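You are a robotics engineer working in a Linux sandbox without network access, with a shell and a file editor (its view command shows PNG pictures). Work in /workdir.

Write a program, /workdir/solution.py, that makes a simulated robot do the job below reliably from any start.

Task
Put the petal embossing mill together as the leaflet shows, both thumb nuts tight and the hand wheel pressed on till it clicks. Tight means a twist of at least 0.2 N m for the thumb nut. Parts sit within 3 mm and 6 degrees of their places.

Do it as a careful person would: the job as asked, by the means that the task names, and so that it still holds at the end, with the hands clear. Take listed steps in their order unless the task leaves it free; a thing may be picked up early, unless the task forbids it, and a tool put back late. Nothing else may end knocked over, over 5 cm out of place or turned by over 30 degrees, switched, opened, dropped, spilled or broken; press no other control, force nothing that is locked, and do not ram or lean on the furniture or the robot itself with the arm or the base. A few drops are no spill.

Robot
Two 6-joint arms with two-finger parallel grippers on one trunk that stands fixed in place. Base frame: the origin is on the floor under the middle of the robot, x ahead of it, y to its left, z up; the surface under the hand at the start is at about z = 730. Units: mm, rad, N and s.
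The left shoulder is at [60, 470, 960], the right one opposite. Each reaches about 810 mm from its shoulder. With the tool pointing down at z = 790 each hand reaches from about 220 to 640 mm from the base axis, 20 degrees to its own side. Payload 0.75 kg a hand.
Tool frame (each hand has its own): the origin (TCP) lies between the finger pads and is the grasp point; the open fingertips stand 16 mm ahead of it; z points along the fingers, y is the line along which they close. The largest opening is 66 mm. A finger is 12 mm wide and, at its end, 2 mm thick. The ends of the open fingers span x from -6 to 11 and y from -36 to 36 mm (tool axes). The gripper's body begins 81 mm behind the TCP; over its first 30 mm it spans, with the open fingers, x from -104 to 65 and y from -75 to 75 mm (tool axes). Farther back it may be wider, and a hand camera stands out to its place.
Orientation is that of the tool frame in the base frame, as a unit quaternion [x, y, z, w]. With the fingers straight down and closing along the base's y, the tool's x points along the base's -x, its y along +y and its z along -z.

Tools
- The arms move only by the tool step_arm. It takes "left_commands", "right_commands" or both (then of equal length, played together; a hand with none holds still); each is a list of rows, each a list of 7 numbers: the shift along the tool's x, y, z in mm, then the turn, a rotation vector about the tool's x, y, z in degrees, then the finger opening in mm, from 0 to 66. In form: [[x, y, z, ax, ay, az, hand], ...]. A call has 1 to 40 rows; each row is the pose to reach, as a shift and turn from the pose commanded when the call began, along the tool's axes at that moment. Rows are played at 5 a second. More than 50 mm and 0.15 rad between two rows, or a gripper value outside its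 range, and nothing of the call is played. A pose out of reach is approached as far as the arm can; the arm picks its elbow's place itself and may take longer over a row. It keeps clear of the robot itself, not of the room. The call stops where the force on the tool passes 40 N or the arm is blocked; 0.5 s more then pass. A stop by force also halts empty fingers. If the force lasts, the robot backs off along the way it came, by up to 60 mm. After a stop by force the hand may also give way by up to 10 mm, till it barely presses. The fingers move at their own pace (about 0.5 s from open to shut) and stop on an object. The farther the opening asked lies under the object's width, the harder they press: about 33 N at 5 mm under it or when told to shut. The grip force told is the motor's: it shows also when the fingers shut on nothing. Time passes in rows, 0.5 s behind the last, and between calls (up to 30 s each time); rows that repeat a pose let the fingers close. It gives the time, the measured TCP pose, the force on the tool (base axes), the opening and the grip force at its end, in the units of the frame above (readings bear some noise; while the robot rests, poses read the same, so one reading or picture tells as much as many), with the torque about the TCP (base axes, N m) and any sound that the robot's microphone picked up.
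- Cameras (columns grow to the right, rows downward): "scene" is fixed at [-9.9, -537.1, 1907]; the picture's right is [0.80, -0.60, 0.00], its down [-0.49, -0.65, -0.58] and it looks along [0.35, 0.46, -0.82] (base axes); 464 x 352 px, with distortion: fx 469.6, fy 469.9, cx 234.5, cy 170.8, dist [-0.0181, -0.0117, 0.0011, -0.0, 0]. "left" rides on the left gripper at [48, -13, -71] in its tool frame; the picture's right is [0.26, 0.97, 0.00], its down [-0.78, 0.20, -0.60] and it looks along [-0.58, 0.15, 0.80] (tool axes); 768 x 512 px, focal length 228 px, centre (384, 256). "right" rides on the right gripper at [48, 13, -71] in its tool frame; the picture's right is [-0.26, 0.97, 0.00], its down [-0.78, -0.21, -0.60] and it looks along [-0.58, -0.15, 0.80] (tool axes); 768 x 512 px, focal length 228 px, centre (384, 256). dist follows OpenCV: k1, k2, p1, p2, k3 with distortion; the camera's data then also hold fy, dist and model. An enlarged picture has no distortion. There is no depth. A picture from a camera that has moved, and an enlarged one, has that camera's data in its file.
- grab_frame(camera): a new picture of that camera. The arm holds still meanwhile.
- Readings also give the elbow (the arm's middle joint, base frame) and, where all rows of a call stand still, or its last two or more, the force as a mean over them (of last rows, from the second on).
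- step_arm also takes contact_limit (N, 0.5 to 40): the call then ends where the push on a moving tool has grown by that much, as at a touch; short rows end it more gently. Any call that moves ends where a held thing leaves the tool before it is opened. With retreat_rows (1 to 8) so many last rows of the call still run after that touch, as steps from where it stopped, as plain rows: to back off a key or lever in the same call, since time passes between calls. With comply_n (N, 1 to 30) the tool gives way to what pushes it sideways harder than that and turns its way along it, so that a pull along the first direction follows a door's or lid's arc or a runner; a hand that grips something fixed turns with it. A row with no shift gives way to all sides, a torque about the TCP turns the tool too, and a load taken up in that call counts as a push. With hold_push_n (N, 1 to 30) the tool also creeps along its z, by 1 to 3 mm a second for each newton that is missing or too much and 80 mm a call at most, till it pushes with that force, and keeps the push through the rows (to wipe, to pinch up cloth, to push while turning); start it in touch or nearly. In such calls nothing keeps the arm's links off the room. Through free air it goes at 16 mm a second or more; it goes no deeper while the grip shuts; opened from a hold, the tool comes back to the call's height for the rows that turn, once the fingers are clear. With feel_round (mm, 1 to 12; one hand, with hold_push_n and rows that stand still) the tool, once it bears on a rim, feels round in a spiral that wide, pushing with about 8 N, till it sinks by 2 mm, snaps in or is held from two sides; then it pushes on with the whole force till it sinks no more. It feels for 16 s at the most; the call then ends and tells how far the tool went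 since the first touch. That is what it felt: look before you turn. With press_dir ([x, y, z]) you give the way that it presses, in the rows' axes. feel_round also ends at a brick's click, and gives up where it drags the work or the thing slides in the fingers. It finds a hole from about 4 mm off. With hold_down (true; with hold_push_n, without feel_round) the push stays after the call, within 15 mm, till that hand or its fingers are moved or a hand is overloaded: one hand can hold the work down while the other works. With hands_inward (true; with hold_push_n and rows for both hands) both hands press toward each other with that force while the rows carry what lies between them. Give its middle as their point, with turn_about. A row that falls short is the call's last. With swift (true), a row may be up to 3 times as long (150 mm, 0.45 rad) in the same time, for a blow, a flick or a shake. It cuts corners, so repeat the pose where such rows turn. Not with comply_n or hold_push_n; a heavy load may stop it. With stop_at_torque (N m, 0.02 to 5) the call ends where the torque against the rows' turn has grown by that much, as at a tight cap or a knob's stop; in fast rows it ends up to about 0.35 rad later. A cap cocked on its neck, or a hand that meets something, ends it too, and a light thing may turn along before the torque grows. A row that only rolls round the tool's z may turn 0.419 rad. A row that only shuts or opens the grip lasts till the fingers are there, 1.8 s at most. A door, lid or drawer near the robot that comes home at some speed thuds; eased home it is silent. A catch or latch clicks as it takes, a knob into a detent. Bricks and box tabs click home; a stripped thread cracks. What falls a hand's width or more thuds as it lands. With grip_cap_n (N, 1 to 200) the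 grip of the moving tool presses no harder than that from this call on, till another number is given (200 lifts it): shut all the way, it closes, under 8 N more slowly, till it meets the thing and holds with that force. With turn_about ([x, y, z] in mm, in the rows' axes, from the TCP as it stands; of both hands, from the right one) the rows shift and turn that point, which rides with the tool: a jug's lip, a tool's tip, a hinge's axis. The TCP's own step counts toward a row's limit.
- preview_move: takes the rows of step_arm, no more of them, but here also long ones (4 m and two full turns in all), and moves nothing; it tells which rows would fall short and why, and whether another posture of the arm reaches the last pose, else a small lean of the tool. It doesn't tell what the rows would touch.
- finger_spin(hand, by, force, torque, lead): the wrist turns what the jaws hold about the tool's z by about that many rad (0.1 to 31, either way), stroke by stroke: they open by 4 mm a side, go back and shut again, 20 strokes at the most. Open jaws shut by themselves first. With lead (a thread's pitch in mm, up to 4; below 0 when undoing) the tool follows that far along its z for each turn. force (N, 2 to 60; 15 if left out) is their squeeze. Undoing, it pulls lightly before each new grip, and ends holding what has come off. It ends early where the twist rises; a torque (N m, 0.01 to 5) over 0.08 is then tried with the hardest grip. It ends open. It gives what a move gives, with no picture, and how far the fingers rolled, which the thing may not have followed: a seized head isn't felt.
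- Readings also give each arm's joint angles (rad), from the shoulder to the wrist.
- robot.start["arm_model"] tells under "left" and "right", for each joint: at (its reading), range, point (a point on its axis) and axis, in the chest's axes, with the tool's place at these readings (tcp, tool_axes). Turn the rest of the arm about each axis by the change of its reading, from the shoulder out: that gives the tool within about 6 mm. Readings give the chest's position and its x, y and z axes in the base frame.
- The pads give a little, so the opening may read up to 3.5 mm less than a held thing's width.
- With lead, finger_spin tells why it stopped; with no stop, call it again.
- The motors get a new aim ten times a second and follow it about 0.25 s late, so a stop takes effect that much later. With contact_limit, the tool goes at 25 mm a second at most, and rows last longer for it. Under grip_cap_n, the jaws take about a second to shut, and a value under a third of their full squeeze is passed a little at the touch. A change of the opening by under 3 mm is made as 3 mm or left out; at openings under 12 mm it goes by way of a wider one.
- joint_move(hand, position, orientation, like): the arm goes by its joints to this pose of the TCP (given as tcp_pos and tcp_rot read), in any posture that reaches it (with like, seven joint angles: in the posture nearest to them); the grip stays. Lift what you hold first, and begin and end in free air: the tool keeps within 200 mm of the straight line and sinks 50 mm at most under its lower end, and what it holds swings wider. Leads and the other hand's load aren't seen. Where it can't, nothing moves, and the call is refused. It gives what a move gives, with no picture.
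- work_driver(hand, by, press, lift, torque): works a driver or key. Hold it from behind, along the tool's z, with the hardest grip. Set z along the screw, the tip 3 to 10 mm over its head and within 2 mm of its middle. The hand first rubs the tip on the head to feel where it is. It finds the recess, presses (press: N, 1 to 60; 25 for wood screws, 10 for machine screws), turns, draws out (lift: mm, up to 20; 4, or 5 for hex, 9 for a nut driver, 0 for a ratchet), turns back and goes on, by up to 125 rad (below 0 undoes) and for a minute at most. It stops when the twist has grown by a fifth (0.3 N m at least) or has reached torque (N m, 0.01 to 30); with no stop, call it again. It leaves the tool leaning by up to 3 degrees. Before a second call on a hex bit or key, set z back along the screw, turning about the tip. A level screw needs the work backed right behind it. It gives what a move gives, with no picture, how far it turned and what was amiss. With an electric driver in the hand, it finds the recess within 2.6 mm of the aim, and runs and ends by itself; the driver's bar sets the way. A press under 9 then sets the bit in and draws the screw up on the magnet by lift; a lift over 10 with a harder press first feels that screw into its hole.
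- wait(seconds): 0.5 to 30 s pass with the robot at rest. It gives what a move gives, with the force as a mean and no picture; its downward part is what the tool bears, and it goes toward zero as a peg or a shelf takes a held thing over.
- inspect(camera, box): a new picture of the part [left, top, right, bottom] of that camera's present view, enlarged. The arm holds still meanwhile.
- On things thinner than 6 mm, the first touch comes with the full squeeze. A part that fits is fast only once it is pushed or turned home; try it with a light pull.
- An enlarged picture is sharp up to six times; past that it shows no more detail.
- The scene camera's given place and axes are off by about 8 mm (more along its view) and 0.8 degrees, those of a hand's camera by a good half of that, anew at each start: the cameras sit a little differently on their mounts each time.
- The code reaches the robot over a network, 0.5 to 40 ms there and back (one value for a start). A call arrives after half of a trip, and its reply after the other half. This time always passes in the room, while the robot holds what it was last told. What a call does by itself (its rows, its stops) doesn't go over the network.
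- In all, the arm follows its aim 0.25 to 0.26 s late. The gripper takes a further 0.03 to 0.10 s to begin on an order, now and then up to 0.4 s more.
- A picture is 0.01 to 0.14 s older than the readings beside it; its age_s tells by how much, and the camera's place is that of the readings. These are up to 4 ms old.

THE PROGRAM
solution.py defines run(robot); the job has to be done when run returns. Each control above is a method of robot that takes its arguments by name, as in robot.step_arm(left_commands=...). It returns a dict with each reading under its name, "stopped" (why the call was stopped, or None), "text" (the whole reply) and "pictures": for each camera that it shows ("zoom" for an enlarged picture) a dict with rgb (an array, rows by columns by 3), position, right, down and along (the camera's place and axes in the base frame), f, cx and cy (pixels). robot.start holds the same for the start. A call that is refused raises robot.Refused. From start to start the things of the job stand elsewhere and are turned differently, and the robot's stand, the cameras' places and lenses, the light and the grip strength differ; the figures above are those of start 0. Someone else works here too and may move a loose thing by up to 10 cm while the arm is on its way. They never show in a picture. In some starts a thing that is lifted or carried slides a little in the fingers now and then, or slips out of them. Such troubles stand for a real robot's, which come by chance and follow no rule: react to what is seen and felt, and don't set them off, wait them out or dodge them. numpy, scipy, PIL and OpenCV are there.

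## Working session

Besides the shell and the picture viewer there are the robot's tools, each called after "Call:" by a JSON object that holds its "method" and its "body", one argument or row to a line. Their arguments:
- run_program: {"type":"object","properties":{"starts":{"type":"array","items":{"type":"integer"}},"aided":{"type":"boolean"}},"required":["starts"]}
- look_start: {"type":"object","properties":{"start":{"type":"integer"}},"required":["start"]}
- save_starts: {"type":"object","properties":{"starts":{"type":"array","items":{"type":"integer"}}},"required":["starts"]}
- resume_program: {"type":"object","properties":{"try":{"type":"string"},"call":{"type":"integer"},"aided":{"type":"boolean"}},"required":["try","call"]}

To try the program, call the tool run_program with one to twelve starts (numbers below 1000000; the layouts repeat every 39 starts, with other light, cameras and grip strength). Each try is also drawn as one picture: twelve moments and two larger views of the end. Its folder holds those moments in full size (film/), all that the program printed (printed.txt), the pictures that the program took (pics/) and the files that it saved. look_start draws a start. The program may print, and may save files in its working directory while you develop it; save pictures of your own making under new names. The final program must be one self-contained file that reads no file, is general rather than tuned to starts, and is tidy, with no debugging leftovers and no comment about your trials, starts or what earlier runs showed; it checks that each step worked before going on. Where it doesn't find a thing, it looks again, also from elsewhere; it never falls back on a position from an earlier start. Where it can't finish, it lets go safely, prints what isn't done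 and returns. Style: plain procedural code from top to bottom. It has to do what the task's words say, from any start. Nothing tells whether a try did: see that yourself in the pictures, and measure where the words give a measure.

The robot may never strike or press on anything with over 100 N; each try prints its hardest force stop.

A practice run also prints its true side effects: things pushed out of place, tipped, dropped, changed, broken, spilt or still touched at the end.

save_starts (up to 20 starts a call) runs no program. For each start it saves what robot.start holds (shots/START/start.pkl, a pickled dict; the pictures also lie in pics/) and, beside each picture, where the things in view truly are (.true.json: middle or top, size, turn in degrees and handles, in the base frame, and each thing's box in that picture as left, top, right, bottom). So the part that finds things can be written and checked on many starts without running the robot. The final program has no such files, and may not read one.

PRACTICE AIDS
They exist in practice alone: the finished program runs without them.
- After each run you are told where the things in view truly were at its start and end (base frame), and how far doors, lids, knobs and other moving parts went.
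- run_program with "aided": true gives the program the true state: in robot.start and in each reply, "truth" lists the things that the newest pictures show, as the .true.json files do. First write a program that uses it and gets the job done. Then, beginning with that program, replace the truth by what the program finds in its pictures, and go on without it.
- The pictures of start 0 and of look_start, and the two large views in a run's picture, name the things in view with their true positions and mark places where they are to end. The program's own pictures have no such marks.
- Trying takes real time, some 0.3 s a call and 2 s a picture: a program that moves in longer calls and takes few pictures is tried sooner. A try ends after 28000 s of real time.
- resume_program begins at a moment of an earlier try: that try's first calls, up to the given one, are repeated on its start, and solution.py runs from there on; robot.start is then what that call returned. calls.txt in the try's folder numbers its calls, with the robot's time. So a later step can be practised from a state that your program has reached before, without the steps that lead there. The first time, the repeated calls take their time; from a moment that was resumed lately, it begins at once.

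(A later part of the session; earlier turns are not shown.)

```bash
cd /workdir; cp solution.py dev/sol_029.py; for s in 0 1 2 3 4 5 10 11 14 16 18 19; do echo "== $s: $(tail -1 runs/029_start$s/log.txt | cut -c1-16)"; grep "TROUBLE\|stopped\|GAVE\|SOUND\|hemmed\|gone\|rough True" runs/029_start$s/log.txt | sed -e 's/  */ /g' | cut -c1-170; done
```

```text
== 0: [1480.6  3450] C
[ 99.9 169] hemmed in pressure block [645.87 -74.04 738.1 ]
[ 99.9 170] pick plan right 3.68 rough True width 32.00 tool z [ 0.5 0.51 -0.71] x [-0.5 -0.5 -0.71] q [ 0.54 1.13 0.91 0.51 0.38 -0.57]
[ 927.0 2117] stopped stopped in row 3 (left hand): the torque grew by the amount asked; the commanded pose is now the measured one [-12. 12.9 -4.3] [-0.14 -0.11 -0.07] [
[ 927.7 2120] stroke -1.49 miss [ 3.41 3.13 -1.25] [ 0.36 -0.65 -73.51] F [-12.0, 12.9, -4.3] M [-0.14, -0.11, -0.07] twist 0.03 24.50 stopped in row 3 (left hand): the t
[ 931.9 2134] stopped stopped in row 3 (left hand): the torque grew by the amount asked; the commanded pose is now the measured one [-12.3 11.9 -2.9] [-0.01 -0.1 0.01] [ 
[ 932.7 2136] stroke -1.93 miss [ 3.22 2.62 -1.71] [ 0.28 -0.74 -73.07] F [-12.3, 11.9, -2.9] M [-0.01, -0.1, 0.01] twist 0.01 24.80 stopped in row 3 (left hand): the tor
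[1309.2 3063] stopped stopped in row 5 (right hand): the torque grew by the amount asked; the commanded pose is now the measured one [-12.5 -9.6 -6. ] [ 0.28 -0.44 -0.25]
[1309.9 3065] stroke -24.88 miss [-0.03 1.49 -1.66] [ 0.31 0.26 -35.11] F [-12.5, -9.6, -6.0] M [0.28, -0.44, -0.25] twist -0.14 24.10 stopped in row 5 (right hand): the 
[1384.3 3241] stopped stopped in row 3 (right hand): the torque grew by the amount asked; the commanded pose is now the measured one [-18.8 -10.8 -4.1] [ 0.05 -0.16 0.02]
[1385.1 3244] stroke -1.62 miss [-0.81 2.49 -1.45] [ 0.91 0.1 -58.38] F [-18.8, -10.8, -4.1] M [0.05, -0.16, 0.02] twist 0.12 24.80 stopped in row 3 (right hand): the tor
[1389.3 3255] stopped stopped in row 3 (right hand): the torque grew by the amount asked; the commanded pose is now the measured one [-17.3 -11.4 -3.6] [ 0.03 -0.17 0.01]
[1390.1 3257] stroke -2.08 miss [-0.66 2.63 -1.52] [ 0.71 0.8 -57.92] F [-17.3, -11.4, -3.6] M [0.03, -0.17, 0.01] twist 0.13 24.80 stopped in row 3 (right hand): the tor
[1435.0 3354] SOUND ['heard: snap'] 'snap'
== 1: [1224.2  2941] C
[ 775.3 1798] stopped stopped in row 8 (left hand): the torque grew by the amount asked; the commanded pose is now the measured one [-9.8 8.3 -6.7] [-0.32 -0.26 -0.35] [ 
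[ 776.1 1801] stroke -43.31 miss [ 0.06 0.3 -1.53] [ 0.47 0.04 -76.69] F [-9.8, 8.3, -6.7] M [-0.32, -0.26, -0.35] twist -0.24 24.20 stopped in row 8 (left hand): the tor
[ 781.9 1817] stopped stopped in row 3 (left hand): the torque grew by the amount asked; the commanded pose is now the measured one [-14.9 14. -5.6] [-0.31 -0.3 -0.5 ] [ 
[ 782.6 1820] stroke -3.51 miss [ 0.98 1.22 -1.71] [ -0.11 0.01 -116.49] F [-14.9, 14.0, -5.6] M [-0.31, -0.3, -0.5] twist -0.33 24.00 stopped in row 3 (left hand): the t
[1098.0 2674] stopped stopped in row 4 (left hand): the torque grew by the amount asked; the commanded pose is now the measured one [-6.8 11.4 -4.2] [-0.25 -0.1 -0.23] [ 
[1098.7 2676] stroke -14.50 miss [ 3.11 1.63 -1.49] [ 0.88 -0.6 -75.5 ] F [-6.8, 11.4, -4.2] M [-0.25, -0.1, -0.23] twist -0.06 24.20 stopped in row 4 (left hand): the to
[1104.1 2689] stopped stopped in row 4 (left hand): the torque grew by the amount asked; the commanded pose is now the measured one [-6.7 10.8 -4.6] [-0.3 -0.1 -0.22] [ 0
[1104.9 2691] stroke -14.84 miss [ 3.52 2.36 -1.69] [ 0.93 -0.54 -75.16] F [-6.7, 10.8, -4.6] M [-0.3, -0.1, -0.22] twist -0.02 24.20 stopped in row 4 (left hand): the to
[1152.7 2793] SOUND ['heard: snap'] 'snap'
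== 2: [1142.3  2583] C
[ 94.6 175] gone thumb nut 0.18
[ 167.5 283] hemmed in bearing block [555.58 9.93 743.98]
[ 167.5 285] pick plan left 4.02 rough True width 32.00 tool z [ 0.53 -0.3 -0.79] x [-0.68 0.4 -0.61] q [ 0.77 1.11 0.9 -0.34 0.54 0.46]
[ 210.2 362] hemmed in pressure block [505.97 -13.09 739.21]
[ 210.2 364] pick plan left 2.88 rough True width 36.00 tool z [ 0.12 -0.49 -0.87] x [-0.2 0.84 -0.5 ] q [ 0.73 1.08 0.89 0.4 0.79 -0.87]
[ 769.7 1668] stopped stopped in row 4 (left hand): the torque grew by the amount asked; the commanded pose is now the measured one [ 1.6 -0.8 -0.2] [-0.15 -0.12 -0.15] [
[ 770.4 1670] stroke -14.39 miss [-6.69 -3.37 -1.24] [ 0.01 -0.14 -165.61] F [1.6, -0.8, -0.2] M [-0.15, -0.12, -0.15] twist -0.15 24.20 stopped in row 4 (left hand): the
[ 777.8 1691] stopped stopped in row 5 (left hand): the torque grew by the amount asked; the commanded pose is now the measured one [ 2.7 -1.2 0.5] [-0.2 -0.13 -0.47] [ 0
[ 778.5 1694] stroke -16.45 miss [-7.48 -2.67 -1.21] [ 0.22 0.03 -163.55] F [2.7, -1.2, 0.5] M [-0.2, -0.13, -0.47] twist -0.47 24.20 stopped in row 5 (left hand): the to
[1038.2 2337] stopped stopped in row 6 (right hand): the torque grew by the amount asked; the commanded pose is now the measured one [-4.2 -4.5 0.5] [ 0.27 -0.06 -0.04] [
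[1038.9 2339] stroke -25.16 miss [-2.69 -4.88 -1.14] [ 0.09 -0.12 -154.84] F [-4.2, -4.5, 0.5] M [0.27, -0.06, -0.04] twist -0.04 24.70 stopped in row 6 (right hand): the
[1044.7 2354] stopped stopped in row 7 (right hand): the torque grew by the amount asked; the commanded pose is now the measured one [3.1 2.6 2.3] [-0.13 0.3 0.02] [ 0.92
[1045.5 2357] stroke -24.75 miss [-1.22 -2.83 1.26] [ -0.04 -0.61 -155.24] F [3.1, 2.6, 2.3] M [-0.13, 0.3, 0.02] twist 0.02 24.40 stopped in row 7 (right hand): the torq
[1051.0 2370] TROUBLE there is no way to take the hand wheel
[1102.6 2482] SOUND ['heard: snap'] 'snap'
== 3: [ 373.4   765] G
[ 110.6 197] hemmed in pressure block [621.99 -83.94 738.18]
[ 110.6 199] pick plan right 3.12 rough True width 36.00 tool z [ 0.42 0.44 -0.79] x [0.55 0.57 0.61] q [0.55 1.06 1. 0.38 0.46 2.64]
[ 116.2 212] TROUBLE the pressure block is not where it was
[ 116.2 212] hemmed in pressure block [619.34 -8.47 739.28]
[ 116.2 213] TROUBLE there is no way to take the pressure block
[ 350.0 715] TROUBLE there is no way to take the pressure block
[ 364.8 739] TROUBLE there is no way to take the pressure block
[ 367.6 748] TROUBLE there is no way to take the pressure block
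[ 370.5 756] TROUBLE there is no way to take the pressure block
[ 373.4 765] TROUBLE there is no way to take the pressure block
[ 373.4 765] GAVE UP there is no way to take the pressure block
== 4: [ 155.7   275] G
[ 125.3 216] hemmed in pressure block [194.81 170.71 740.09]
[ 125.3 223] pick plan left 8.76 rough True width 32.00 tool z [-0.38 -0.02 -0.93] x [ 0.92 0.05 -0.38] q [ 0.95 0.52 2.08 0.45 0.82 -2.47]
[ 146.9 257] TROUBLE there is no place to lay the pressure block down
[ 149.2 261] TROUBLE there is no place to lay the pressure block down
[ 150.9 265] TROUBLE there is no place to lay the pressure block down
[ 152.5 269] TROUBLE there is no place to lay the pressure block down
[ 154.1 272] TROUBLE there is no place to lay the pressure block down
[ 155.7 275] TROUBLE there is no place to lay the pressure block down
[ 155.7 275] GAVE UP there is no place to lay the pressure block down
== 5: [1167.4  2742] C
[ 124.7 216] hemmed in pressure block [551.38 32.14 738.28]
[ 124.7 221] pick plan left 5.76 rough True width 44.00 tool z [ 0.15 -0.35 -0.92] x [ 0.36 -0.85 0.39] q [0.66 1.16 0.69 0.24 0.92 2.56]
[ 777.5 1770] stopped stopped in row 8 (left hand): the torque grew by the amount asked; the commanded pose is now the measured one [-11.4 11.6 -5.4] [-0.51 -0.26 -0.29] 
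[ 778.2 1773] stroke -40.91 miss [-3.02 -1.6 -1.4 ] [ 0.04 0.14 -79.09] F [-11.4, 11.6, -5.4] M [-0.51, -0.26, -0.29] twist -0.19 24.10 stopped in row 8 (left hand): the 
[ 783.9 1788] stopped stopped in row 3 (left hand): the torque grew by the amount asked; the commanded pose is now the measured one [-10.1 11.2 -7.3] [-0.3 -0.22 -0.01] [
[ 784.6 1791] stroke -8.44 miss [-1.3 -1.87 -1.42] [ 0.66 -0.41 -111.56] F [-10.1, 11.2, -7.3] M [-0.3, -0.22, -0.01] twist 0.08 24.50 stopped in row 3 (left hand): the t
[1072.3 2506] stopped stopped in row 8 (right hand): the torque grew by the amount asked; the commanded pose is now the measured one [-7.1 -6.4 -3.5] [ 0.2 -0.24 -0.13] [
[1073.0 2508] stroke -40.63 miss [-0.85 1.16 -1.02] [ 0.12 0.41 -79.37] F [-7.1, -6.4, -3.5] M [0.2, -0.24, -0.13] twist -0.05 25.50 stopped in row 8 (right hand): the to
[1080.7 2529] stopped stopped in row 8 (right hand): the torque grew by the amount asked; the commanded pose is now the measured one [-11.7 -8.4 -3.4] [ 0.11 -0.41 -0.52]
[1081.5 2532] stroke -35.92 miss [-0.57 -0.24 -1.45] [ -0.36 0.14 -84.08] F [-11.7, -8.4, -3.4] M [0.11, -0.41, -0.52] twist -0.31 24.10 stopped in row 8 (right hand): th
[1124.3 2644] SOUND ['heard: snap'] 'snap'
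== 10: [1321.4  2945] C
[ 707.4 1634] stopped stopped in row 9 (left hand): the torque grew by the amount asked; the commanded pose is now the measured one [ 4.5 -3.6 2.2] [ 0.11 0.21 -0.04] [0.
[ 708.1 1637] stroke -47.10 miss [-4.24 -3.11 -1.03] [ -0.08 -0.03 -132.9 ] F [4.5, -3.6, 2.2] M [0.11, 0.21, -0.04] twist -0.04 24.10 stopped in row 9 (left hand): the t
[ 714.1 1653] stopped stopped in row 3 (left hand): the torque grew by the amount asked; the commanded pose is now the measured one [ 6.8 -8.3 5.2] [0.15 0.07 0. ] [0.8 0
[ 714.8 1657] stroke -4.74 miss [-3.77 -3.52 -1.25] [ -0.61 -0.16 -175.26] F [6.8, -8.3, 5.2] M [0.15, 0.07, 0.0] twist 0.00 24.40 stopped in row 3 (left hand): the torqu
[ 996.2 2342] stopped stopped in row 9 (right hand): the torque grew by the amount asked; the commanded pose is now the measured one [0. 0.8 0.2] [ 0.22 -0.03 -0.17] [ 0.
[ 996.9 2345] stroke -45.35 miss [ 5.25 1.09 -0.3 ] [ 0.2 0.15 -134.65] F [0.0, 0.8, 0.2] M [0.22, -0.03, -0.17] twist -0.17 24.10 stopped in row 9 (right hand): the torq
[1002.6 2358] stopped stopped in row 3 (right hand): the torque grew by the amount asked; the commanded pose is now the measured one [-2.3 -2.8 0.4] [-0.17 0.07 -0.33] [ 
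[1003.3 2361] stroke -3.34 miss [ 7.26 3.26 -1.38] [ 0.49 -0.05 -176.66] F [-2.3, -2.8, 0.4] M [-0.17, 0.07, -0.33] twist -0.33 24.10 stopped in row 3 (right hand): the t
[1049.9 2483] SOUND ['heard: snap'] 'snap'
[1069.5 2523] TROUBLE the feed table is not where it was
[1176.8 2694] pick plan right 1.34 rough True width 4.00 tool z [ 0.81 0.09 -0.58] x [0.58 0.05 0.81] q [ 1.04 0.67 1.92 -1.7 0.71 -0.69]
[1220.5 2781] TROUBLE the feed table is not where it was
== 11: [1326.9  3100] C
[ 349.5 700] stopped stopped in row 2 (left hand): the held thing left the tool; the commanded pose is now the measured one [ 5. -11.3 0.6] [0.3 0.12 0.08] [ 1.11 0.82 1.
[ 350.2 701] TROUBLE the left arm was stopped: stopped in row 2 (left hand): the held thing left the tool; the commanded pose is now the measured one
[ 373.2 742] TROUBLE the brass roller is not where it was
[ 885.9 2035] stopped stopped in row 4 (left hand): the torque grew by the amount asked; the commanded pose is now the measured one [-12.3 9.8 -6.1] [-0.34 -0.19 -0.37] [
[ 886.6 2037] stroke -18.63 miss [-3.57 -3.93 -1.54] [ 0.08 0.05 -116.37] F [-12.3, 9.8, -6.1] M [-0.34, -0.19, -0.37] twist -0.32 24.10 stopped in row 4 (left hand): the
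[ 892.5 2052] stopped stopped in row 5 (left hand): the torque grew by the amount asked; the commanded pose is now the measured one [-14.7 10. -5.5] [-0.13 -0.3 -0.48] [ 
[ 893.3 2055] stroke -20.36 miss [-2.43 -2.96 -1.52] [ 0.12 -0.46 -114.64] F [-14.7, 10.0, -5.5] M [-0.13, -0.3, -0.48] twist -0.46 24.10 stopped in row 5 (left hand): th
[ 897.5 2064] TROUBLE the thumb nut does not come tight
[ 908.2 2089] stopped stopped in row 7 (left hand): the torque grew by the amount asked; the commanded pose is now the measured one [-12.1 9.7 -5.9] [-0.23 -0.2 -0.32] [ 
[ 908.9 2092] stroke -29.05 miss [-3.58 -3.23 -1.38] [ 0.39 -0.06 -105.95] F [-12.1, 9.7, -5.9] M [-0.23, -0.2, -0.32] twist -0.29 24.10 stopped in row 7 (left hand): the
[ 915.4 2108] stopped stopped in row 8 (left hand): the torque grew by the amount asked; the commanded pose is now the measured one [-12.1 8.2 -3.8] [-0.26 -0.22 -0.22] [
[ 916.1 2111] stroke -30.35 miss [-3.02 -2.93 -1.46] [ 0.53 -0.28 -104.65] F [-12.1, 8.2, -3.8] M [-0.26, -0.22, -0.22] twist -0.19 24.10 stopped in row 8 (left hand): th
[ 920.3 2120] TROUBLE the thumb nut does not come tight
[ 931.2 2143] stopped stopped in row 7 (left hand): the torque grew by the amount asked; the commanded pose is now the measured one [-15.1 10.7 -6.9] [-0.23 -0.21 -0.26] 
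[ 932.0 2146] stroke -29.55 miss [-2.14 -2.56 -1.55] [ 0.32 -0.47 -105.45] F [-15.1, 10.7, -6.9] M [-0.23, -0.21, -0.26] twist -0.23 24.10 stopped in row 7 (left hand): t
[ 938.2 2163] stopped stopped in row 8 (left hand): the torque grew by the amount asked; the commanded pose is now the measured one [-15.1 11.6 -5. ] [-0.28 -0.23 -0.18] 
[ 939.0 2166] stroke -30.57 miss [-2.33 -3. -1.26] [ 0.34 -0.1 -104.43] F [-15.1, 11.6, -5.0] M [-0.28, -0.23, -0.18] twist -0.14 24.10 stopped in row 8 (left hand): the 
[1234.1 2891] stopped stopped in row 9 (left hand): the torque grew by the amount asked; the commanded pose is now the measured one [0.4 0. 0. ] [-0.28 -0.01 -0.38] [ 0.8
[1234.9 2893] stroke -43.11 miss [ 1.78 0.51 -1.65] [ 0.61 0.11 -61.89] F [0.4, 0.0, 0.0] M [-0.28, -0.01, -0.38] twist -0.24 24.10 stopped in row 9 (left hand): the torq
[1241.1 2910] stopped stopped in row 3 (left hand): the torque grew by the amount asked; the commanded pose is now the measured one [-8. 13.5 -4.2] [-0.32 0.02 -0.25] [ 0
[1241.8 2913] stroke -9.82 miss [ 2.17 0.86 -1.23] [ 0.94 -0.55 -95.18] F [-8.0, 13.5, -4.2] M [-0.32, 0.02, -0.25] twist -0.06 24.10 stopped in row 3 (left hand): the to
[1286.9 3015] SOUND ['heard: snap'] 'snap'
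== 14: [1325.6  3118] C
[ 140.0 223] hemmed in feed table [611.7 68.94 736.45]
[ 140.0 225] pick plan left 2.87 rough True width 16.00 tool z [ 0.4 -0.59 -0.7 ] x [-0.38 0.59 -0.71] q [ 0.49 0.9 1.26 0.91 0.45 -1.24]
[ 899.3 2061] stopped stopped in row 8 (left hand): the torque grew by the amount asked; the commanded pose is now the measured one [-8.6 9.1 -4.2] [-0.37 -0.16 -0.52] [ 
[ 900.1 2065] stroke -36.62 miss [ 2.04 0.54 -1.54] [ 0.15 0.28 -68.38] F [-8.6, 9.1, -4.2] M [-0.37, -0.16, -0.52] twist -0.35 24.20 stopped in row 8 (left hand): the to
[ 907.4 2086] stopped stopped in row 9 (left hand): the torque grew by the amount asked; the commanded pose is now the measured one [-8.2 9.7 -0.5] [-0.34 -0.17 -0.37] [ 
[ 908.1 2089] stroke -40.32 miss [ 1.31 0.01 -1.32] [ 0.16 0.25 -64.68] F [-8.2, 9.7, -0.5] M [-0.34, -0.17, -0.37] twist -0.23 24.20 stopped in row 9 (left hand): the to
[1232.2 2908] stopped stopped in row 8 (right hand): the torque grew by the amount asked; the commanded pose is now the measured one [3.2 3.4 1.6] [-0.27 -0.01 -0.31] [0.
[1232.9 2911] stroke -43.78 miss [-1.25 0.26 -1.71] [ 0.03 0.52 -46.22] F [3.2, 3.4, 1.6] M [-0.27, -0.01, -0.31] twist -0.20 24.20 stopped in row 8 (right hand): the tor
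[1238.8 2927] stopped stopped in row 3 (right hand): the torque grew by the amount asked; the commanded pose is now the measured one [-15.3 -9.6 -3.5] [ 0.08 -0.43 -0.34]
[1239.5 2931] stroke -9.43 miss [-0.65 0.95 -1.82] [ 0.54 0.66 -80.57] F [-15.3, -9.6, -3.5] M [0.08, -0.43, -0.34] twist -0.10 24.20 stopped in row 3 (right hand): the t
[1281.4 3030] SOUND ['heard: snap'] 'snap'
== 16: [1259.0  2994] C
[ 105.7 192] hemmed in pressure block [196.89 73.79 735.76]
[ 105.7 200] pick plan left 2.72 rough True width 32.00 tool z [-0.51 0.31 -0.8 ] x [ 0.83 -0.06 -0.55] q [ 1.09 0.93 1.27 0.33 1.49 -2.27]
[ 290.1 585] stopped stopped in row 6 (left hand): the held thing left the tool; the commanded pose is now the measured one [ 0.5 1.4 -0.1] [ 0.15 0.16 -0.03] [1.17 0.91 
[ 290.8 586] TROUBLE the left arm was stopped: stopped in row 6 (left hand): the held thing left the tool; the commanded pose is now the measured one
[ 472.1 996] TROUBLE the thumb nut is not where it was
[ 722.4 1634] stopped stopped in row 11 (left hand): the torque grew by the amount asked; the commanded pose is now the measured one [ 5.2 -4.1 5.2] [ 0.22 0.06 -0.19] [0
[ 723.1 1637] stroke -56.69 miss [-4.49 -1.62 -1.12] [ -0.04 -0.26 -123.31] F [5.2, -4.1, 5.2] M [0.22, 0.06, -0.19] twist -0.19 24.10 stopped in row 11 (left hand): the 
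[ 729.5 1656] stopped stopped in row 5 (left hand): the torque grew by the amount asked; the commanded pose is now the measured one [-2.4 1.9 -0.4] [-0.18 -0.27 0.01] [0.
[ 730.2 1660] stroke -13.47 miss [-5.43 -3.83 -1.57] [ -0.29 -0.38 -166.53] F [-2.4, 1.9, -0.4] M [-0.18, -0.27, 0.01] twist 0.01 24.40 stopped in row 5 (left hand): the 
[1004.0 2352] stopped stopped in row 8 (left hand): the torque grew by the amount asked; the commanded pose is now the measured one [ 4.1 -4.2 3.8] [-0.12 0.06 -0.29] [0.
[1004.7 2355] stroke -41.53 miss [-5.61 -0.45 -1.42] [ -0.13 0.04 -138.47] F [4.1, -4.2, 3.8] M [-0.12, 0.06, -0.29] twist -0.29 24.10 stopped in row 8 (left hand): the t
[1102.4 2603] SOUND ['heard: snap'] 'snap'
[1106.3 2614] TROUBLE the hand wheel does not sit right
[1119.8 2649] stopped stopped in row 2 (right hand): the force on the tool passed its limit at 40 N (the readings are from after the stop); the commanded pose is now the 
[1120.5 2651] TROUBLE the right arm was stopped: stopped in row 2 (right hand): the force on the tool passed its limit at 40 N (the readings are from after the stop); the
[1122.6 2659] stopped stopped in row 3 (right hand): the force on the tool passed its limit at 40 N (the readings are from after the stop); the commanded pose is now the 
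[1123.4 2662] TROUBLE the right arm was stopped: stopped in row 3 (right hand): the force on the tool passed its limit at 40 N (the readings are from after the stop); the
[1125.5 2669] SOUND ['heard: pop'] 'pop'
[1125.5 2669] stopped stopped in row 3 (right hand): the force on the tool passed its limit at 40 N (the readings are from after the stop); the commanded pose is now the 
[1126.2 2671] TROUBLE the right arm was stopped: stopped in row 3 (right hand): the force on the tool passed its limit at 40 N (the readings are from after the stop); the
[1176.9 2822] SOUND ['heard: snap'] 'snap'
== 18: [1628.7  3720] C
[ 129.9 221] hemmed in feed table [623.93 59.49 737.14]
[ 129.9 228] pick plan left 4.97 rough True width 16.00 tool z [ 0.27 -0.4 -0.87] x [-0.48 0.73 -0.49] q [ 0.54 1.1 0.73 0.27 0.82 -0.59]
[ 222.6 412] TROUBLE the bearing block is not where it was
[ 603.5 1211] gone feed table 0.15
[ 603.5 1218] TROUBLE the thumb nut is not where it was
[1027.7 2341] stopped stopped in row 18 (left hand): the torque grew by the amount asked; the commanded pose is now the measured one [ 2.5 -2.2 1.6] [ 0.06 0.06 -0.03] [ 
[1028.4 2344] stroke -102.56 miss [-0.38 0.03 -1.45] [-0.03 -0.53 -2.44] F [2.5, -2.2, 1.6] M [0.06, 0.06, -0.03] twist -0.01 24.30 stopped in row 18 (left hand): the tor
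[1036.5 2363] stopped stopped in row 3 (left hand): the torque grew by the amount asked; the commanded pose is now the measured one [-6.6 6.4 -4.1] [-0.31 -0.23 -0.2 ] [ 
[1037.2 2366] stroke -11.41 miss [-0.25 -1.45 -1.94] [ 0.47 -0.1 -93.59] F [-6.6, 6.4, -4.1] M [-0.31, -0.23, -0.2] twist -0.11 24.20 stopped in row 3 (left hand): the to
[1355.8 3214] stopped stopped in row 6 (left hand): the torque grew by the amount asked; the commanded pose is now the measured one [-6.4 10.3 -5.7] [-0.37 -0.17 -0.33] [
[1356.6 3216] stroke -26.47 miss [ 2.46 0.61 -1.82] [ 0.62 -0.03 -63.53] F [-6.4, 10.3, -5.7] M [-0.37, -0.17, -0.33] twist -0.18 24.20 stopped in row 6 (left hand): the 
[1363.2 3234] stopped stopped in row 7 (left hand): the torque grew by the amount asked; the commanded pose is now the measured one [-8.1 10.6 -4.6] [-0.33 -0.13 -0.4 ] [
[1364.0 3237] stroke -32.41 miss [ 2.9 0.13 -1.85] [ 0.46 0.11 -57.59] F [-8.1, 10.6, -4.6] M [-0.33, -0.13, -0.4] twist -0.28 24.10 stopped in row 7 (left hand): the tor
[1419.8 3356] stopped stopped in row 5 (right hand): the force on the tool passed its limit at 40 N (the readings are from after the stop); the commanded pose is now the 
[1422.0 3362] TROUBLE the right arm was stopped: stopped in row 5 (right hand): the force on the tool passed its limit at 40 N (the readings are from after the stop); the
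[1444.8 3424] SOUND ['heard: snap'] 'snap'
== 19: [1252.8  3151] C
[ 321.1 614] stopped stopped in row 6 (left hand): the held thing left the tool; the commanded pose is now the measured one [-6.8 8.6 0.1] [-0.16 -0.13 0.09] [0.98 0.95 1
[ 321.8 615] TROUBLE the left arm was stopped: stopped in row 6 (left hand): the held thing left the tool; the commanded pose is now the measured one
[ 731.2 1653] stopped stopped in row 7 (left hand): the torque grew by the amount asked; the commanded pose is now the measured one [12.1 -6.2 6.6] [ 0.17 0.5 -0.09] [ 0.
[ 731.9 1656] stroke -32.22 miss [-3.39 -4.52 -1.16] [ -0.15 0.2 -147.78] F [12.1, -6.2, 6.6] M [0.17, 0.5, -0.09] twist -0.09 24.30 stopped in row 7 (left hand): the tor
[ 739.0 1681] stopped stopped in row 8 (left hand): the torque grew by the amount asked; the commanded pose is now the measured one [ 7.9 -2.7 5. ] [ 0.04 0.15 -0.14] [ 0
[ 739.7 1686] stroke -34.41 miss [-4.74 -5.43 -0.88] [ -0.23 -0.36 -145.59] F [7.9, -2.7, 5.0] M [0.04, 0.15, -0.14] twist -0.14 24.00 stopped in row 8 (left hand): the t
[1012.7 2524] stopped stopped in row 3 (left hand): the torque grew by the amount asked; the commanded pose is now the measured one [-8.4 10.1 -4.3] [-0.21 -0.14 -0.34] [
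[1013.5 2528] stroke -12.43 miss [-0.3 -1.86 -1.68] [ 0.31 -0.21 -122.57] F [-8.4, 10.1, -4.3] M [-0.21, -0.14, -0.34] twist -0.28 24.30 stopped in row 3 (left hand): the
[1018.6 2544] stopped stopped in row 3 (left hand): the torque grew by the amount asked; the commanded pose is now the measured one [-4.7 4.9 -3.5] [-0.26 -0.11 -0.32] [ 
[1019.3 2548] stroke -13.50 miss [-0.91 -2.34 -1.41] [ 0.13 -0.38 -121.5 ] F [-4.7, 4.9, -3.5] M [-0.26, -0.11, -0.32] twist -0.25 24.30 stopped in row 3 (left hand): the
[1066.9 2675] stopped stopped (right hand): the force on the tool passed its limit at 40 N (the readings are from after the stop); the commanded pose is now the measured 
[1069.7 2685] TROUBLE the right arm was stopped: stopped (right hand): the force on the tool passed its limit at 40 N (the readings are from after the stop); the commande
[1089.8 2748] stopped stopped (right hand): the force on the tool passed its limit at 40 N (the readings are from after the stop); the commanded pose is now the measured 
[1093.1 2757] TROUBLE the right arm was stopped: stopped (right hand): the force on the tool passed its limit at 40 N (the readings are from after the stop); the commande
[1116.4 2828] TROUBLE the right arm cannot reach there
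[1174.1 2985] SOUND ['heard: snap'] 'snap'
```

View /workdir/runs/029_start16/film.png

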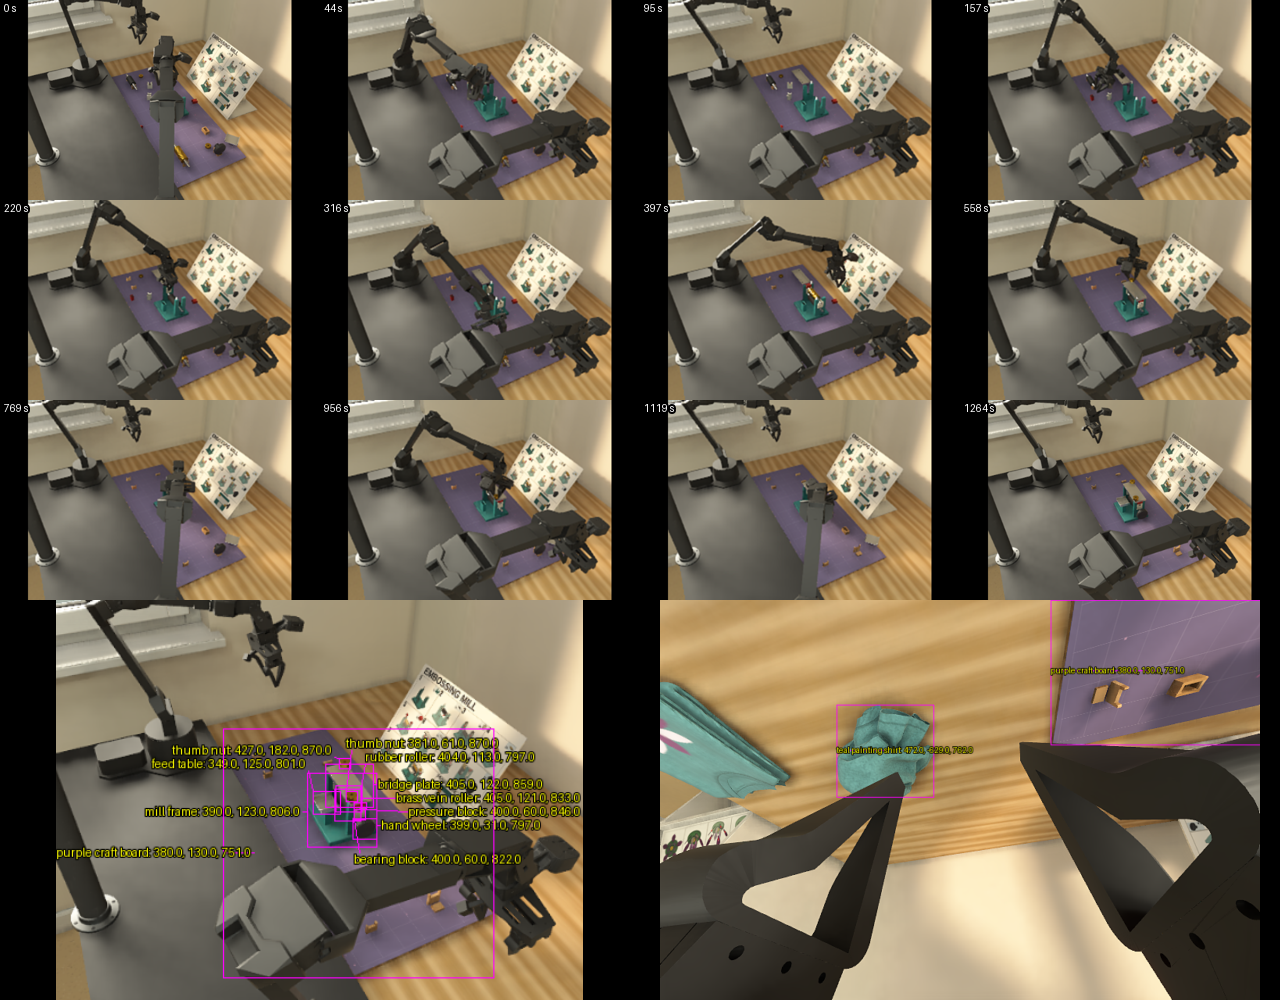

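```bash
cd /workdir; for s in 16 18 19; do echo "== $s"; awk '/===== 9/,/===== 10/' runs/029_start$s/log.txt | grep -v "coax\|arrive\|  frame \(left\|right\)\|settle\|direct\|SOUND\|show" | sed -e 's/  */ /g' | cut -c1-150 | awk '/bring/{f=1} f' | head -42; done
```

```text
== 16
[1058.5 2459] bring 0.15 tool z [ 0.25 0.26 -0.93] x [ 0.05 -0.97 -0.25] q [ 1.02 0.84 1.17 -0.15 0.73 -0.53]
[1061.6 2469] frame seen True
[1061.6 2469] grip 0.89 True [ 0.11 0.01 -0.16] [ 0. -0.15 0.02] opening 54.00
[1063.6 2477] frame seen True
[1063.6 2477] grip 0.86 True [-0.02 -0.01 0.05] [0. 0.06 0.01] opening 54.00
[1069.5 2488] advance [0.05 2.5 0. ] miss [0. 0.58 0.04] [ 0.16 0.19 -0.09] force [-11.8 -18.6 1.9]
[1070.2 2490] advance [0.05 2.5 0. ] miss [-1.16 1.37 -0.59] [ 0.2 0.2 -0.05] force [-11.9 -21.1 2.9]
[1070.9 2493] advance [0.11 5.89 0. ] miss [-1.68 5.62 0.66] [ 0.84 -0.07 -0.03] force [-15.2 -29.3 7.5]
[1076.1 2509] advance [0.09 4.42 0. ] miss [-0.43 0.98 -0.05] [0.05 0.03 0. ] force [-12. -19.1 1.8]
[1076.8 2512] advance [0.09 4.42 0. ] miss [-1.35 3.84 -0.18] [ 0.54 -0.17 -0.01] force [-14.9 -26.2 3.6]
[1080.5 2531] frame seen False
[1080.5 2531] sliver [0.05 0.56 0.34] [-0.02 -0.04 0.04]
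[1080.5 2531] grip 0.81 False [ 0.04 -0.06 -1.24] [ 0.15 -7.47 0.67] opening 54.00
[1080.5 2531] pushed hand wheel of 20 left 5.12
[1083.2 2543] frame seen True
[1083.2 2543] grip 0.85 True [-0. -0.03 0.09] [-0.01 0.61 -0. ] opening 54.00
[1092.3 2563] advance [0.05 2.5 0. ] miss [-0.01 -0.39 -0.26] [-0.02 -0.09 -0.05] force [-13.1 -20.4 1.2]
[1093.1 2565] advance [0.05 2.5 0. ] miss [-0.49 1.09 -0.11] [ 0.06 -0.12 -0.01] force [-13.7 -22.8 1.8]
[1093.8 2567] advance [0.12 6. 0. ] miss [-1.13 5.08 -0.75] [ 0.66 -0.36 0.17] force [-17.6 -31.4 6.5]
[1096.8 2578] advance [0.11 5.42 0. ] miss [-0.32 0.18 -0.05] [ 0.15 -0.21 -0.14] force [-12.9 -24.1 1.5]
[1097.6 2581] advance [0.11 5.42 0. ] miss [-1.39 4.55 -0.31] [ 0.7 -0.45 0.12] force [-17. -30.3 5. ]
[1097.6 2585] frame seen True
[1097.6 2585] grip 0.85 True [ 0.12 -0.02 -0.69] [ 0.07 -3.99 0.25] opening 54.00
[1097.6 2585] pushed hand wheel of 20 left 3.57
[1098.7 2589] press 4 [ -8.1 -16.9 2. ] real 4.94 [ 1.1 -3.95 0.41]
[1099.5 2592] press 7 [-11.7 -27.4 1.2] real 10.22 [ 1.12 -3.99 0.5 ]
[1100.2 2594] press 10 [ -4.5 -17.3 3.2] real 10.89 [ 0.99 -3.47 0.23]
[1100.9 2597] press 13 [ -1.4 -13.7 5.4] real 11.96 [ 0.77 -2.8 0.29]
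[1101.6 2600] press 16 [ -4.3 -24.7 5.3] real 18.83 [ 0.78 -2.63 0.28]
[1102.4 2603] press 19 [ 4.7 -8.5 9.8] real 15.99 [ 0.77 -2.24 -0.07]
[1106.3 2614] frame seen True
[1106.3 2614] seat hand wheel 0.87 [-0.85 -1.44 1.91] [-0.22 0. 0.23]
[1106.3 2614] TROUBLE the hand wheel does not sit right
[1106.3 2616] pick plan right 0.29 rough False width 54.40 tool z [ 0.25 0.25 -0.93] x [ 0.05 -0.97 -0.25] q [ 1.02 0.84 1.16 -0.15 0.75 -0.52]
[1109.5 2621] seen again [ 0.39 -0.83 -0.17] [-0.08 -0.02 0.07]
[1111.2 2625] seen again [ 0.28 0.23 -0.54] [-0.13 0.03 -0.12]
[1115.2 2630] advance [ 1.52 1.48 -5.61] miss [0.08 1.11 0.6 ] [ 0.12 0.09 -0.01] force [-10.6 -16.7 3. ]
[1115.9 2631] advance [ 1.52 1.48 -5.61] miss [0.01 0.13 0.19] [ 0.03 0.13 -0.03] force [-10.3 -17.3 3.1]
[1117.0 2635] gripped 54.00 of 54.40 25.40
[1118.7 2644] grip 0.75 True [ 0.16 0.18 -0.12] [ 0.06 -0.4 0.24] opening 54.00
[1118.7 2644] bring 0.15 tool z [ 0.26 0.25 -0.93] x [ 0.05 -0.97 -0.24] q [ 1.02 0.85 1.15 -0.16 0.75 -0.52]
[1119.8 2649] stopped stopped in row 2 (right hand): the force on the tool passed its limit at 40 N (the readings are from after the stop); the comman
== 18
[1392.0 3279] bring 0.28 tool z [ 0.24 0.26 -0.93] x [ 0.09 -0.96 -0.25] q [ 0.78 0.94 0.96 0.02 0.85 -0.86]
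[1395.1 3287] frame seen True
[1395.1 3287] grip 0.85 True [ 0.65 -0.05 2.31] [-0.02 0.32 -0.08] opening 53.80
[1397.0 3293] frame seen True
[1397.0 3293] grip 0.82 True [ 0. -0. -0.02] [-0.02 0.05 -0.07] opening 53.80
[1401.4 3300] advance [-0.07 2.5 0. ] miss [0.62 0.2 0.28] [-0.2 -0.13 -0.13] force [-16.2 -16.8 1.4]
[1402.1 3302] advance [-0.07 2.5 0. ] miss [ 0.05 1.42 -0.07] [-0.13 -0.18 -0.06] force [-17.8 -18.2 1.8]
[1402.9 3304] advance [-0.18 6.04 0. ] miss [-1.38 6.25 -0.49] [ 0.64 -0.38 -0.32] force [-25.2 -27.7 6.4]
[1408.1 3319] advance [-0.13 4.29 0. ] miss [-0.12 1.43 0.79] [-0.05 -0.24 0.16] force [-17.4 -19.1 1.9]
[1408.9 3322] advance [-0.13 4.29 0. ] miss [-1.54 4.51 0.57] [ 0.25 -0.3 0.3 ] force [-19.7 -22.1 2.5]
[1418.0 3349] advance [-0.1 3.37 0. ] miss [-0.76 3.32 0.09] [ 0.66 -0.06 0.02] force [-22.6 -24.1 5.2]
[1418.0 3352] frame seen True
[1418.0 3352] grip 0.78 False [ 0.11 0.04 -1.4 ] [ 0.02 -7.14 0.1 ] opening 53.80
[1418.0 3352] pushed hand wheel of 20 left 5.23
[1419.8 3356] stopped stopped in row 5 (right hand): the force on the tool passed its limit at 40 N (the readings are from after the stop); the comman
[1422.0 3362] TROUBLE the right arm was stopped: stopped in row 5 (right hand): the force on the tool passed its limit at 40 N (the readings are from 
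[1423.0 3363] bring 0.82 tool z [ 0.49 0.16 -0.86] x [ 0.1 -0.99 -0.12] q [ 0.88 0.89 1.11 -0.44 0.7 -0.48]
[1425.4 3369] frame seen True
[1425.4 3369] grip 0.84 True [ 0.06 0.03 -0.01] [-0.01 -0.01 -0.06] opening 53.80
[1427.4 3375] frame seen True
[1427.4 3375] grip 0.81 True [-0.02 -0.03 0.04] [0. 0.05 0.02] opening 53.80
[1430.2 3380] advance [-0.07 2.5 0. ] miss [0.92 0.53 0.84] [ 0.14 -0.2 -0.13] force [-12.8 -16.4 2.2]
[1430.9 3381] advance [-0.07 2.5 0. ] miss [-0.31 1.08 0.29] [ 0.16 -0.2 -0. ] force [-14.9 -17.6 2.4]
[1431.7 3383] advance [-0.16 6.06 0. ] miss [-1.51 6.01 -0.16] [ 0.85 -0.43 0.25] force [-19.6 -26. 6. ]
[1438.4 3404] advance [-0.11 4.25 0. ] miss [-0.01 1.19 1.6 ] [ 0.23 -0.08 -0.04] force [-13.3 -18.2 1.6]
[1439.2 3406] advance [-0.11 4.25 0. ] miss [-0.22 2. 1.38] [ 0.35 -0.15 0.02] force [-14.1 -18.9 2. ]
[1439.9 3408] advance [-0.11 4.25 0. ] miss [-1.7 5.5 1.3] [ 0.77 -0.23 0.32] force [-15.9 -22.4 3.2]
[1439.9 3410] frame seen True
[1439.9 3410] grip 0.84 True [ 0.2 0. -0.68] [-0. -3.93 0. ] opening 53.80
[1439.9 3410] pushed hand wheel of 20 left 3.29
[1441.1 3413] press 4 [-10.8 -18.6 3. ] real 7.44 [ 1.79 -5.37 -1.37]
[1441.8 3415] press 7 [-11.3 -20.9 2.3] real 9.19 [ 1.48 -5.05 -1.37]
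[1442.6 3417] press 10 [ 0. -11.2 4.2] real 10.91 [ 0.86 -4.03 -1.2 ]
[1443.3 3420] press 13 [ -9.4 -27.9 3.3] real 17.89 [ 0.83 -3.94 -1.24]
[1444.0 3422] press 16 [ 3.3 -14.1 3.7] real 17.00 [ 0.82 -3.45 -1.34]
[1444.8 3424] press 19 [ 0.7 -19.5 6.6] real 19.69 [ 0.8 -2.94 -1.6 ]
[1448.8 3434] frame seen True
[1448.8 3434] seat hand wheel 0.89 [-0.2 -1.12 1. ] [0.04 0. 0.34]
[1450.1 3435] CHECKPOINT 10 time 1450.10
[1450.1 3435] ===== 10 feed table
== 19
[1043.6 2596] bring 0.99 tool z [ 0.65 0.39 -0.65] x [ 0.29 -0.92 -0.27] q [ 0.97 1.05 0.95 -0.76 0.44 -0.19]
[1047.8 2609] frame seen True
[1047.8 2609] grip 0.88 True [ 0.18 0.01 -0.02] [ 0.01 -0.04 0.04] opening 54.40
[1051.3 2618] frame seen True
[1051.3 2618] grip 0.86 True [ 0.01 -0.02 -0.02] [0.02 0.02 0.05] opening 54.40
[1055.5 2628] advance [-0.04 2.5 0. ] miss [0.02 0.31 1.08] [ 0.17 -0.05 -0.19] force [-11.2 -18.5 6.6]
[1056.3 2630] advance [-0.04 2.5 0. ] miss [-0.46 1.23 0.53] [ 0.12 -0.13 0.01] force [-11.8 -20.2 6. ]
[1057.0 2633] advance [-0.1 5.94 0. ] miss [-2.34 4.91 1.07] [ 0.68 -0.16 0.34] force [-15.9 -27.3 9. ]
[1065.1 2667] advance [-0.07 4.24 0. ] miss [-0.39 0.91 0.04] [ 0.07 -0.15 -0.3 ] force [-11.2 -20.1 5.5]
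[1065.9 2671] advance [-0.07 4.24 0. ] miss [-1.53 2.22 -0.43] [ 0.16 -0.17 0.07] force [-14.4 -25.1 6.9]
[1066.9 2675] stopped stopped (right hand): the force on the tool passed its limit at 40 N (the readings are from after the stop); the commanded pose 
[1069.7 2685] TROUBLE the right arm was stopped: stopped (right hand): the force on the tool passed its limit at 40 N (the readings are from after the
[1070.7 2686] bring 0.98 tool z [ 0.65 0.39 -0.65] x [ 0.28 -0.92 -0.27] q [ 0.97 1.05 0.95 -0.78 0.45 -0.17]
[1072.1 2691] frame seen True
[1072.1 2692] grip 0.89 False [-0.15 -0.07 -0.93] [ 0.19 -6.97 0.53] opening 54.10
[1074.2 2699] frame seen True
[1074.2 2699] grip 0.86 True [ 0.06 0.02 -0.1 ] [-0. -0.1 -0.01] opening 54.10
[1078.4 2707] advance [-0.04 2.5 0. ] miss [0.05 0.02 0.97] [-0.01 0. -0.07] force [-12.8 -22.4 5. ]
[1079.2 2708] advance [-0.04 2.5 0. ] miss [-0.3 0.87 0.26] [-0.04 -0.04 0.08] force [-13.9 -23.8 5.1]
[1079.9 2711] advance [-0.09 5.98 0. ] miss [-1.85 4.41 1.01] [ 0.53 -0.21 0.47] force [-18.7 -30.6 7.7]
[1088.1 2742] advance [-0.06 4.1 0. ] miss [-0.72 0.14 -0.45] [ 0.07 -0.09 -0.04] force [-14.8 -24.2 5.2]
[1088.8 2744] advance [-0.06 4.1 0. ] miss [-1.44 2.36 -0.47] [ 0.23 -0.16 0.37] force [-15.9 -29.3 6.5]
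[1089.8 2748] stopped stopped (right hand): the force on the tool passed its limit at 40 N (the readings are from after the stop); the commanded pose 
[1093.1 2757] TROUBLE the right arm was stopped: stopped (right hand): the force on the tool passed its limit at 40 N (the readings are from after the
[1094.1 2758] bring 1.62 tool z [ 0.83 0.28 -0.48] x [ 0.25 -0.96 -0.13] q [ 1.05 1.13 0.91 -1.33 0.63 0.27]
[1096.5 2765] frame seen True
[1096.5 2765] grip 0.82 False [ 0.02 -0.12 -0.89] [ 0.14 -6.94 0.51] opening 54.10
[1098.7 2772] frame seen True
[1098.7 2772] grip 0.79 True [ 0.06 0.02 -0.09] [-0. -0.07 -0.02] opening 54.10
[1101.3 2777] advance [-0.04 2.5 0. ] miss [-0.22 -0.06 -0.04] [ 0.03 0.28 -0.1 ] force [-11.7 -24.1 7.5]
[1102.1 2778] advance [-0.04 2.5 0. ] miss [0.48 0.84 0.72] [0.03 0.21 0.03] force [-13.2 -25.2 7.2]
[1102.8 2781] advance [-0.1 5.91 0. ] miss [-1.79 4.52 1.15] [0.31 0.07 0.71] force [-17. -30.6 10.3]
[1112.5 2817] frame seen True
[1112.5 2818] grip 0.83 True [ 0.09 -0.06 -0.69] [ 0.16 -5.3 0.46] opening 54.10
[1112.5 2818] pushed hand wheel of 20 left 11.58
[1114.5 2824] frame seen True
[1114.5 2825] grip 0.84 True [ 0.09 -0. -0.22] [ 0. -0.17 -0.05] opening 54.10
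[1116.4 2828] TROUBLE the right arm cannot reach there
[1117.4 2830] relay plan 41.41 [ 550.13 -143.45 775.77] up [-0.06 0.03 1. ]
[1121.8 2840] relay plan 41.41 [ 550.13 -143.45 775.77] up [-0.06 0.03 1. ]
[1124.0 2846] relay plan 41.41 [ 550.13 -143.45 775.77] up [-0.06 0.03 1. ]
[1124.0 2851] grip 0.82 True [0.18 0.02 0.1 ] [-0. 0.13 -0.02] opening 54.10
```

```bash
cd /workdir; for s in 0 1 2 5 10 11 14 16 18 19; do echo "== $s"; awk '/===== 9/,/===== 10/' runs/029_start$s/log.txt | awk '/bring/{f=1} f' | grep "coax\|advance\|pushed\| grip \| seat \|bring\|TROUB" | grep -v show | python -c "
import sys,re
out=[]
for l in sys.stdin:
    l=re.sub(r'^\[.*?\]','',l); v=[float(x) for x in re.findall(r'-?\d+\.?\d*',l)]
    if 'coax' in l: out.append('c%d(%.1f %.1f %.1f)'%(v[0],v[4],v[5],v[6]))
    elif 'advance' in l: out.append('A(%.1f %.1f %.1f)'%(v[3],v[4],v[5]))
    elif 'grip' in l: out.append('g%.0f'%v[5])
    elif 'pushed' in l: out.append('LEFT %.1f'%v[1])
    elif 'seat' in l: out.append('SEAT %.1f %.1f %.1f'%tuple(v[1:4])); break
    elif 'bring' in l: out.append('z %.2f %.2f %.2f'%tuple(v[1:4]))
    else: out.append('TROUBLE'); break
print(' '.join(out)[:900])"; done
```

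```text
== 0
z 0.49 0.24 -0.84 g-0 g0 A(0.1 0.4 0.1) A(0.5 0.7 0.5) A(-1.2 5.6 1.1) c0(-1.4 14.0 1.6) c1(-1.3 14.0 1.7) c2(-1.3 14.2 1.8) c3(-1.2 13.9 1.7) c4(-1.2 13.9 1.8) c5(-1.3 13.7 1.7) c6(1.6 12.3 0.9) c7(0.5 10.2 -0.9) A(0.3 1.2 0.8) A(-0.4 2.3 0.9) A(-1.0 5.7 0.9) g-5 LEFT 4.2 SEAT -0.8 -1.5 0.9
== 1
z 0.48 0.26 -0.84 g0 g0 A(-0.3 0.2 0.1) A(-0.4 1.2 0.4) A(-1.6 5.4 -0.0) c0(-1.2 14.4 0.8) c1(-0.9 14.1 1.1) c2(-1.2 14.0 1.3) c3(1.2 9.5 0.5) A(-0.2 0.4 0.0) A(-2.0 4.7 0.0) g-2 LEFT 2.5 SEAT 0.0 -1.4 0.8
== 2
z 0.25 0.25 -0.93 g-0 g-0 A(0.2 -0.4 0.5) A(0.3 -0.0 -0.1) A(-0.3 0.6 0.2) A(0.3 0.3 0.3) A(-1.0 5.2 0.2) g-1 LEFT 1.4 SEAT 0.2 -1.4 0.6
== 5
z 0.24 0.26 -0.93 g-0 g0 A(-0.1 -0.2 0.3) A(0.7 -0.3 -0.2) A(-1.7 4.5 -0.2) c0(-1.9 13.4 -0.2) c1(-1.9 13.2 -0.2) c2(-0.0 8.2 -1.0) A(-0.3 0.8 -0.0) A(-1.4 4.0 0.3) g-0 LEFT 0.8 SEAT 0.2 -1.3 1.1
== 10
z 0.24 0.25 -0.94 g-0 g-0 A(0.1 -0.2 0.4) A(0.2 0.9 0.4) A(-1.5 5.2 -0.2) c0(-1.4 14.6 -0.2) c1(-1.5 14.0 0.6) c2(-1.4 13.6 0.8) c3(-1.3 13.5 0.9) c4(-1.1 13.3 0.9) c5(0.0 9.4 0.4) A(-0.3 0.8 0.4) A(-0.3 0.9 0.1) A(-0.7 4.8 0.0) g-4 LEFT 2.5 SEAT 0.5 -0.3 0.4
== 11
z 0.49 0.37 -0.79 g0 g-0 A(-0.6 0.0 0.5) A(0.5 0.5 -0.1) A(-0.1 0.9 -0.0) A(0.3 0.2 -0.2) A(-1.0 4.9 0.2) g-1 LEFT 2.5 SEAT 0.2 -0.0 0.4
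== 14
z 0.25 0.26 -0.93 g-0 g0 A(0.2 0.3 0.8) A(-0.8 1.2 0.7) A(-1.5 5.1 0.1) c0(-1.8 13.8 0.0) c1(-1.7 13.7 0.0) c2(0.4 8.6 -0.6) A(-0.6 0.8 0.3) A(-1.5 4.7 0.2) g-0 LEFT 1.5 SEAT -0.0 -0.3 0.5
== 16
z 0.25 0.26 -0.93 g-0 g0 A(0.0 0.6 0.0) A(-1.2 1.4 -0.6) A(-1.7 5.6 0.7) c0(-1.6 14.4 1.2) c1(-1.2 13.6 1.8) c2(-1.3 13.4 1.8) c3(-0.9 13.1 2.0) c4(1.0 10.2 1.4) A(-0.4 1.0 -0.1) A(-1.4 3.8 -0.2) c0(-1.4 4.0 0.2) c1(-1.2 3.6 0.2) c2(-1.3 3.8 -0.1) c3(-1.2 3.3 0.2) g-7 LEFT 5.1 g1 A(-0.0 -0.4 -0.3) A(-0.5 1.1 -0.1) A(-1.1 5.1 -0.8) c0(-1.1 13.4 0.7) c1(1.1 8.5 0.3) A(-0.3 0.2 -0.1) A(-1.4 4.5 -0.3) g-4 LEFT 3.6 SEAT -0.8 -1.4 1.9
== 18
z 0.24 0.26 -0.93 g0 g0 A(0.6 0.2 0.3) A(0.1 1.4 -0.1) A(-1.4 6.2 -0.5) c0(-1.7 14.2 1.7) c1(-1.4 14.0 1.8) c2(-1.3 13.9 1.8) c3(-1.8 13.3 3.1) c4(0.9 9.8 2.2) A(-0.1 1.4 0.8) A(-1.5 4.5 0.6) c0(-1.7 4.8 0.3) c1(-1.2 4.3 0.3) c2(-1.3 4.2 0.6) c3(-1.8 3.6 1.0) c4(-0.8 3.9 0.3) c5(-0.9 3.7 0.6) c6(0.5 3.7 0.3) c7(-1.3 3.9 0.5) c8(-1.5 3.6 0.4) c9(-1.2 3.4 -0.1) A(-0.8 3.3 0.1) g-7 LEFT 5.2 TROUBLE
== 19
z 0.65 0.39 -0.65 g-0 g0 A(0.0 0.3 1.1) A(-0.5 1.2 0.5) A(-2.3 4.9 1.1) c0(-2.5 13.7 1.6) c1(-2.5 13.4 2.1) c2(-2.7 13.3 2.5) c3(-2.4 13.2 2.6) c4(-2.0 13.3 2.8) c5(-2.3 13.3 2.5) c6(-2.1 12.6 2.2) c7(-2.3 12.7 1.5) c8(0.2 9.7 1.5) A(-0.4 0.9 0.0) A(-1.5 2.2 -0.4) TROUBLE
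```

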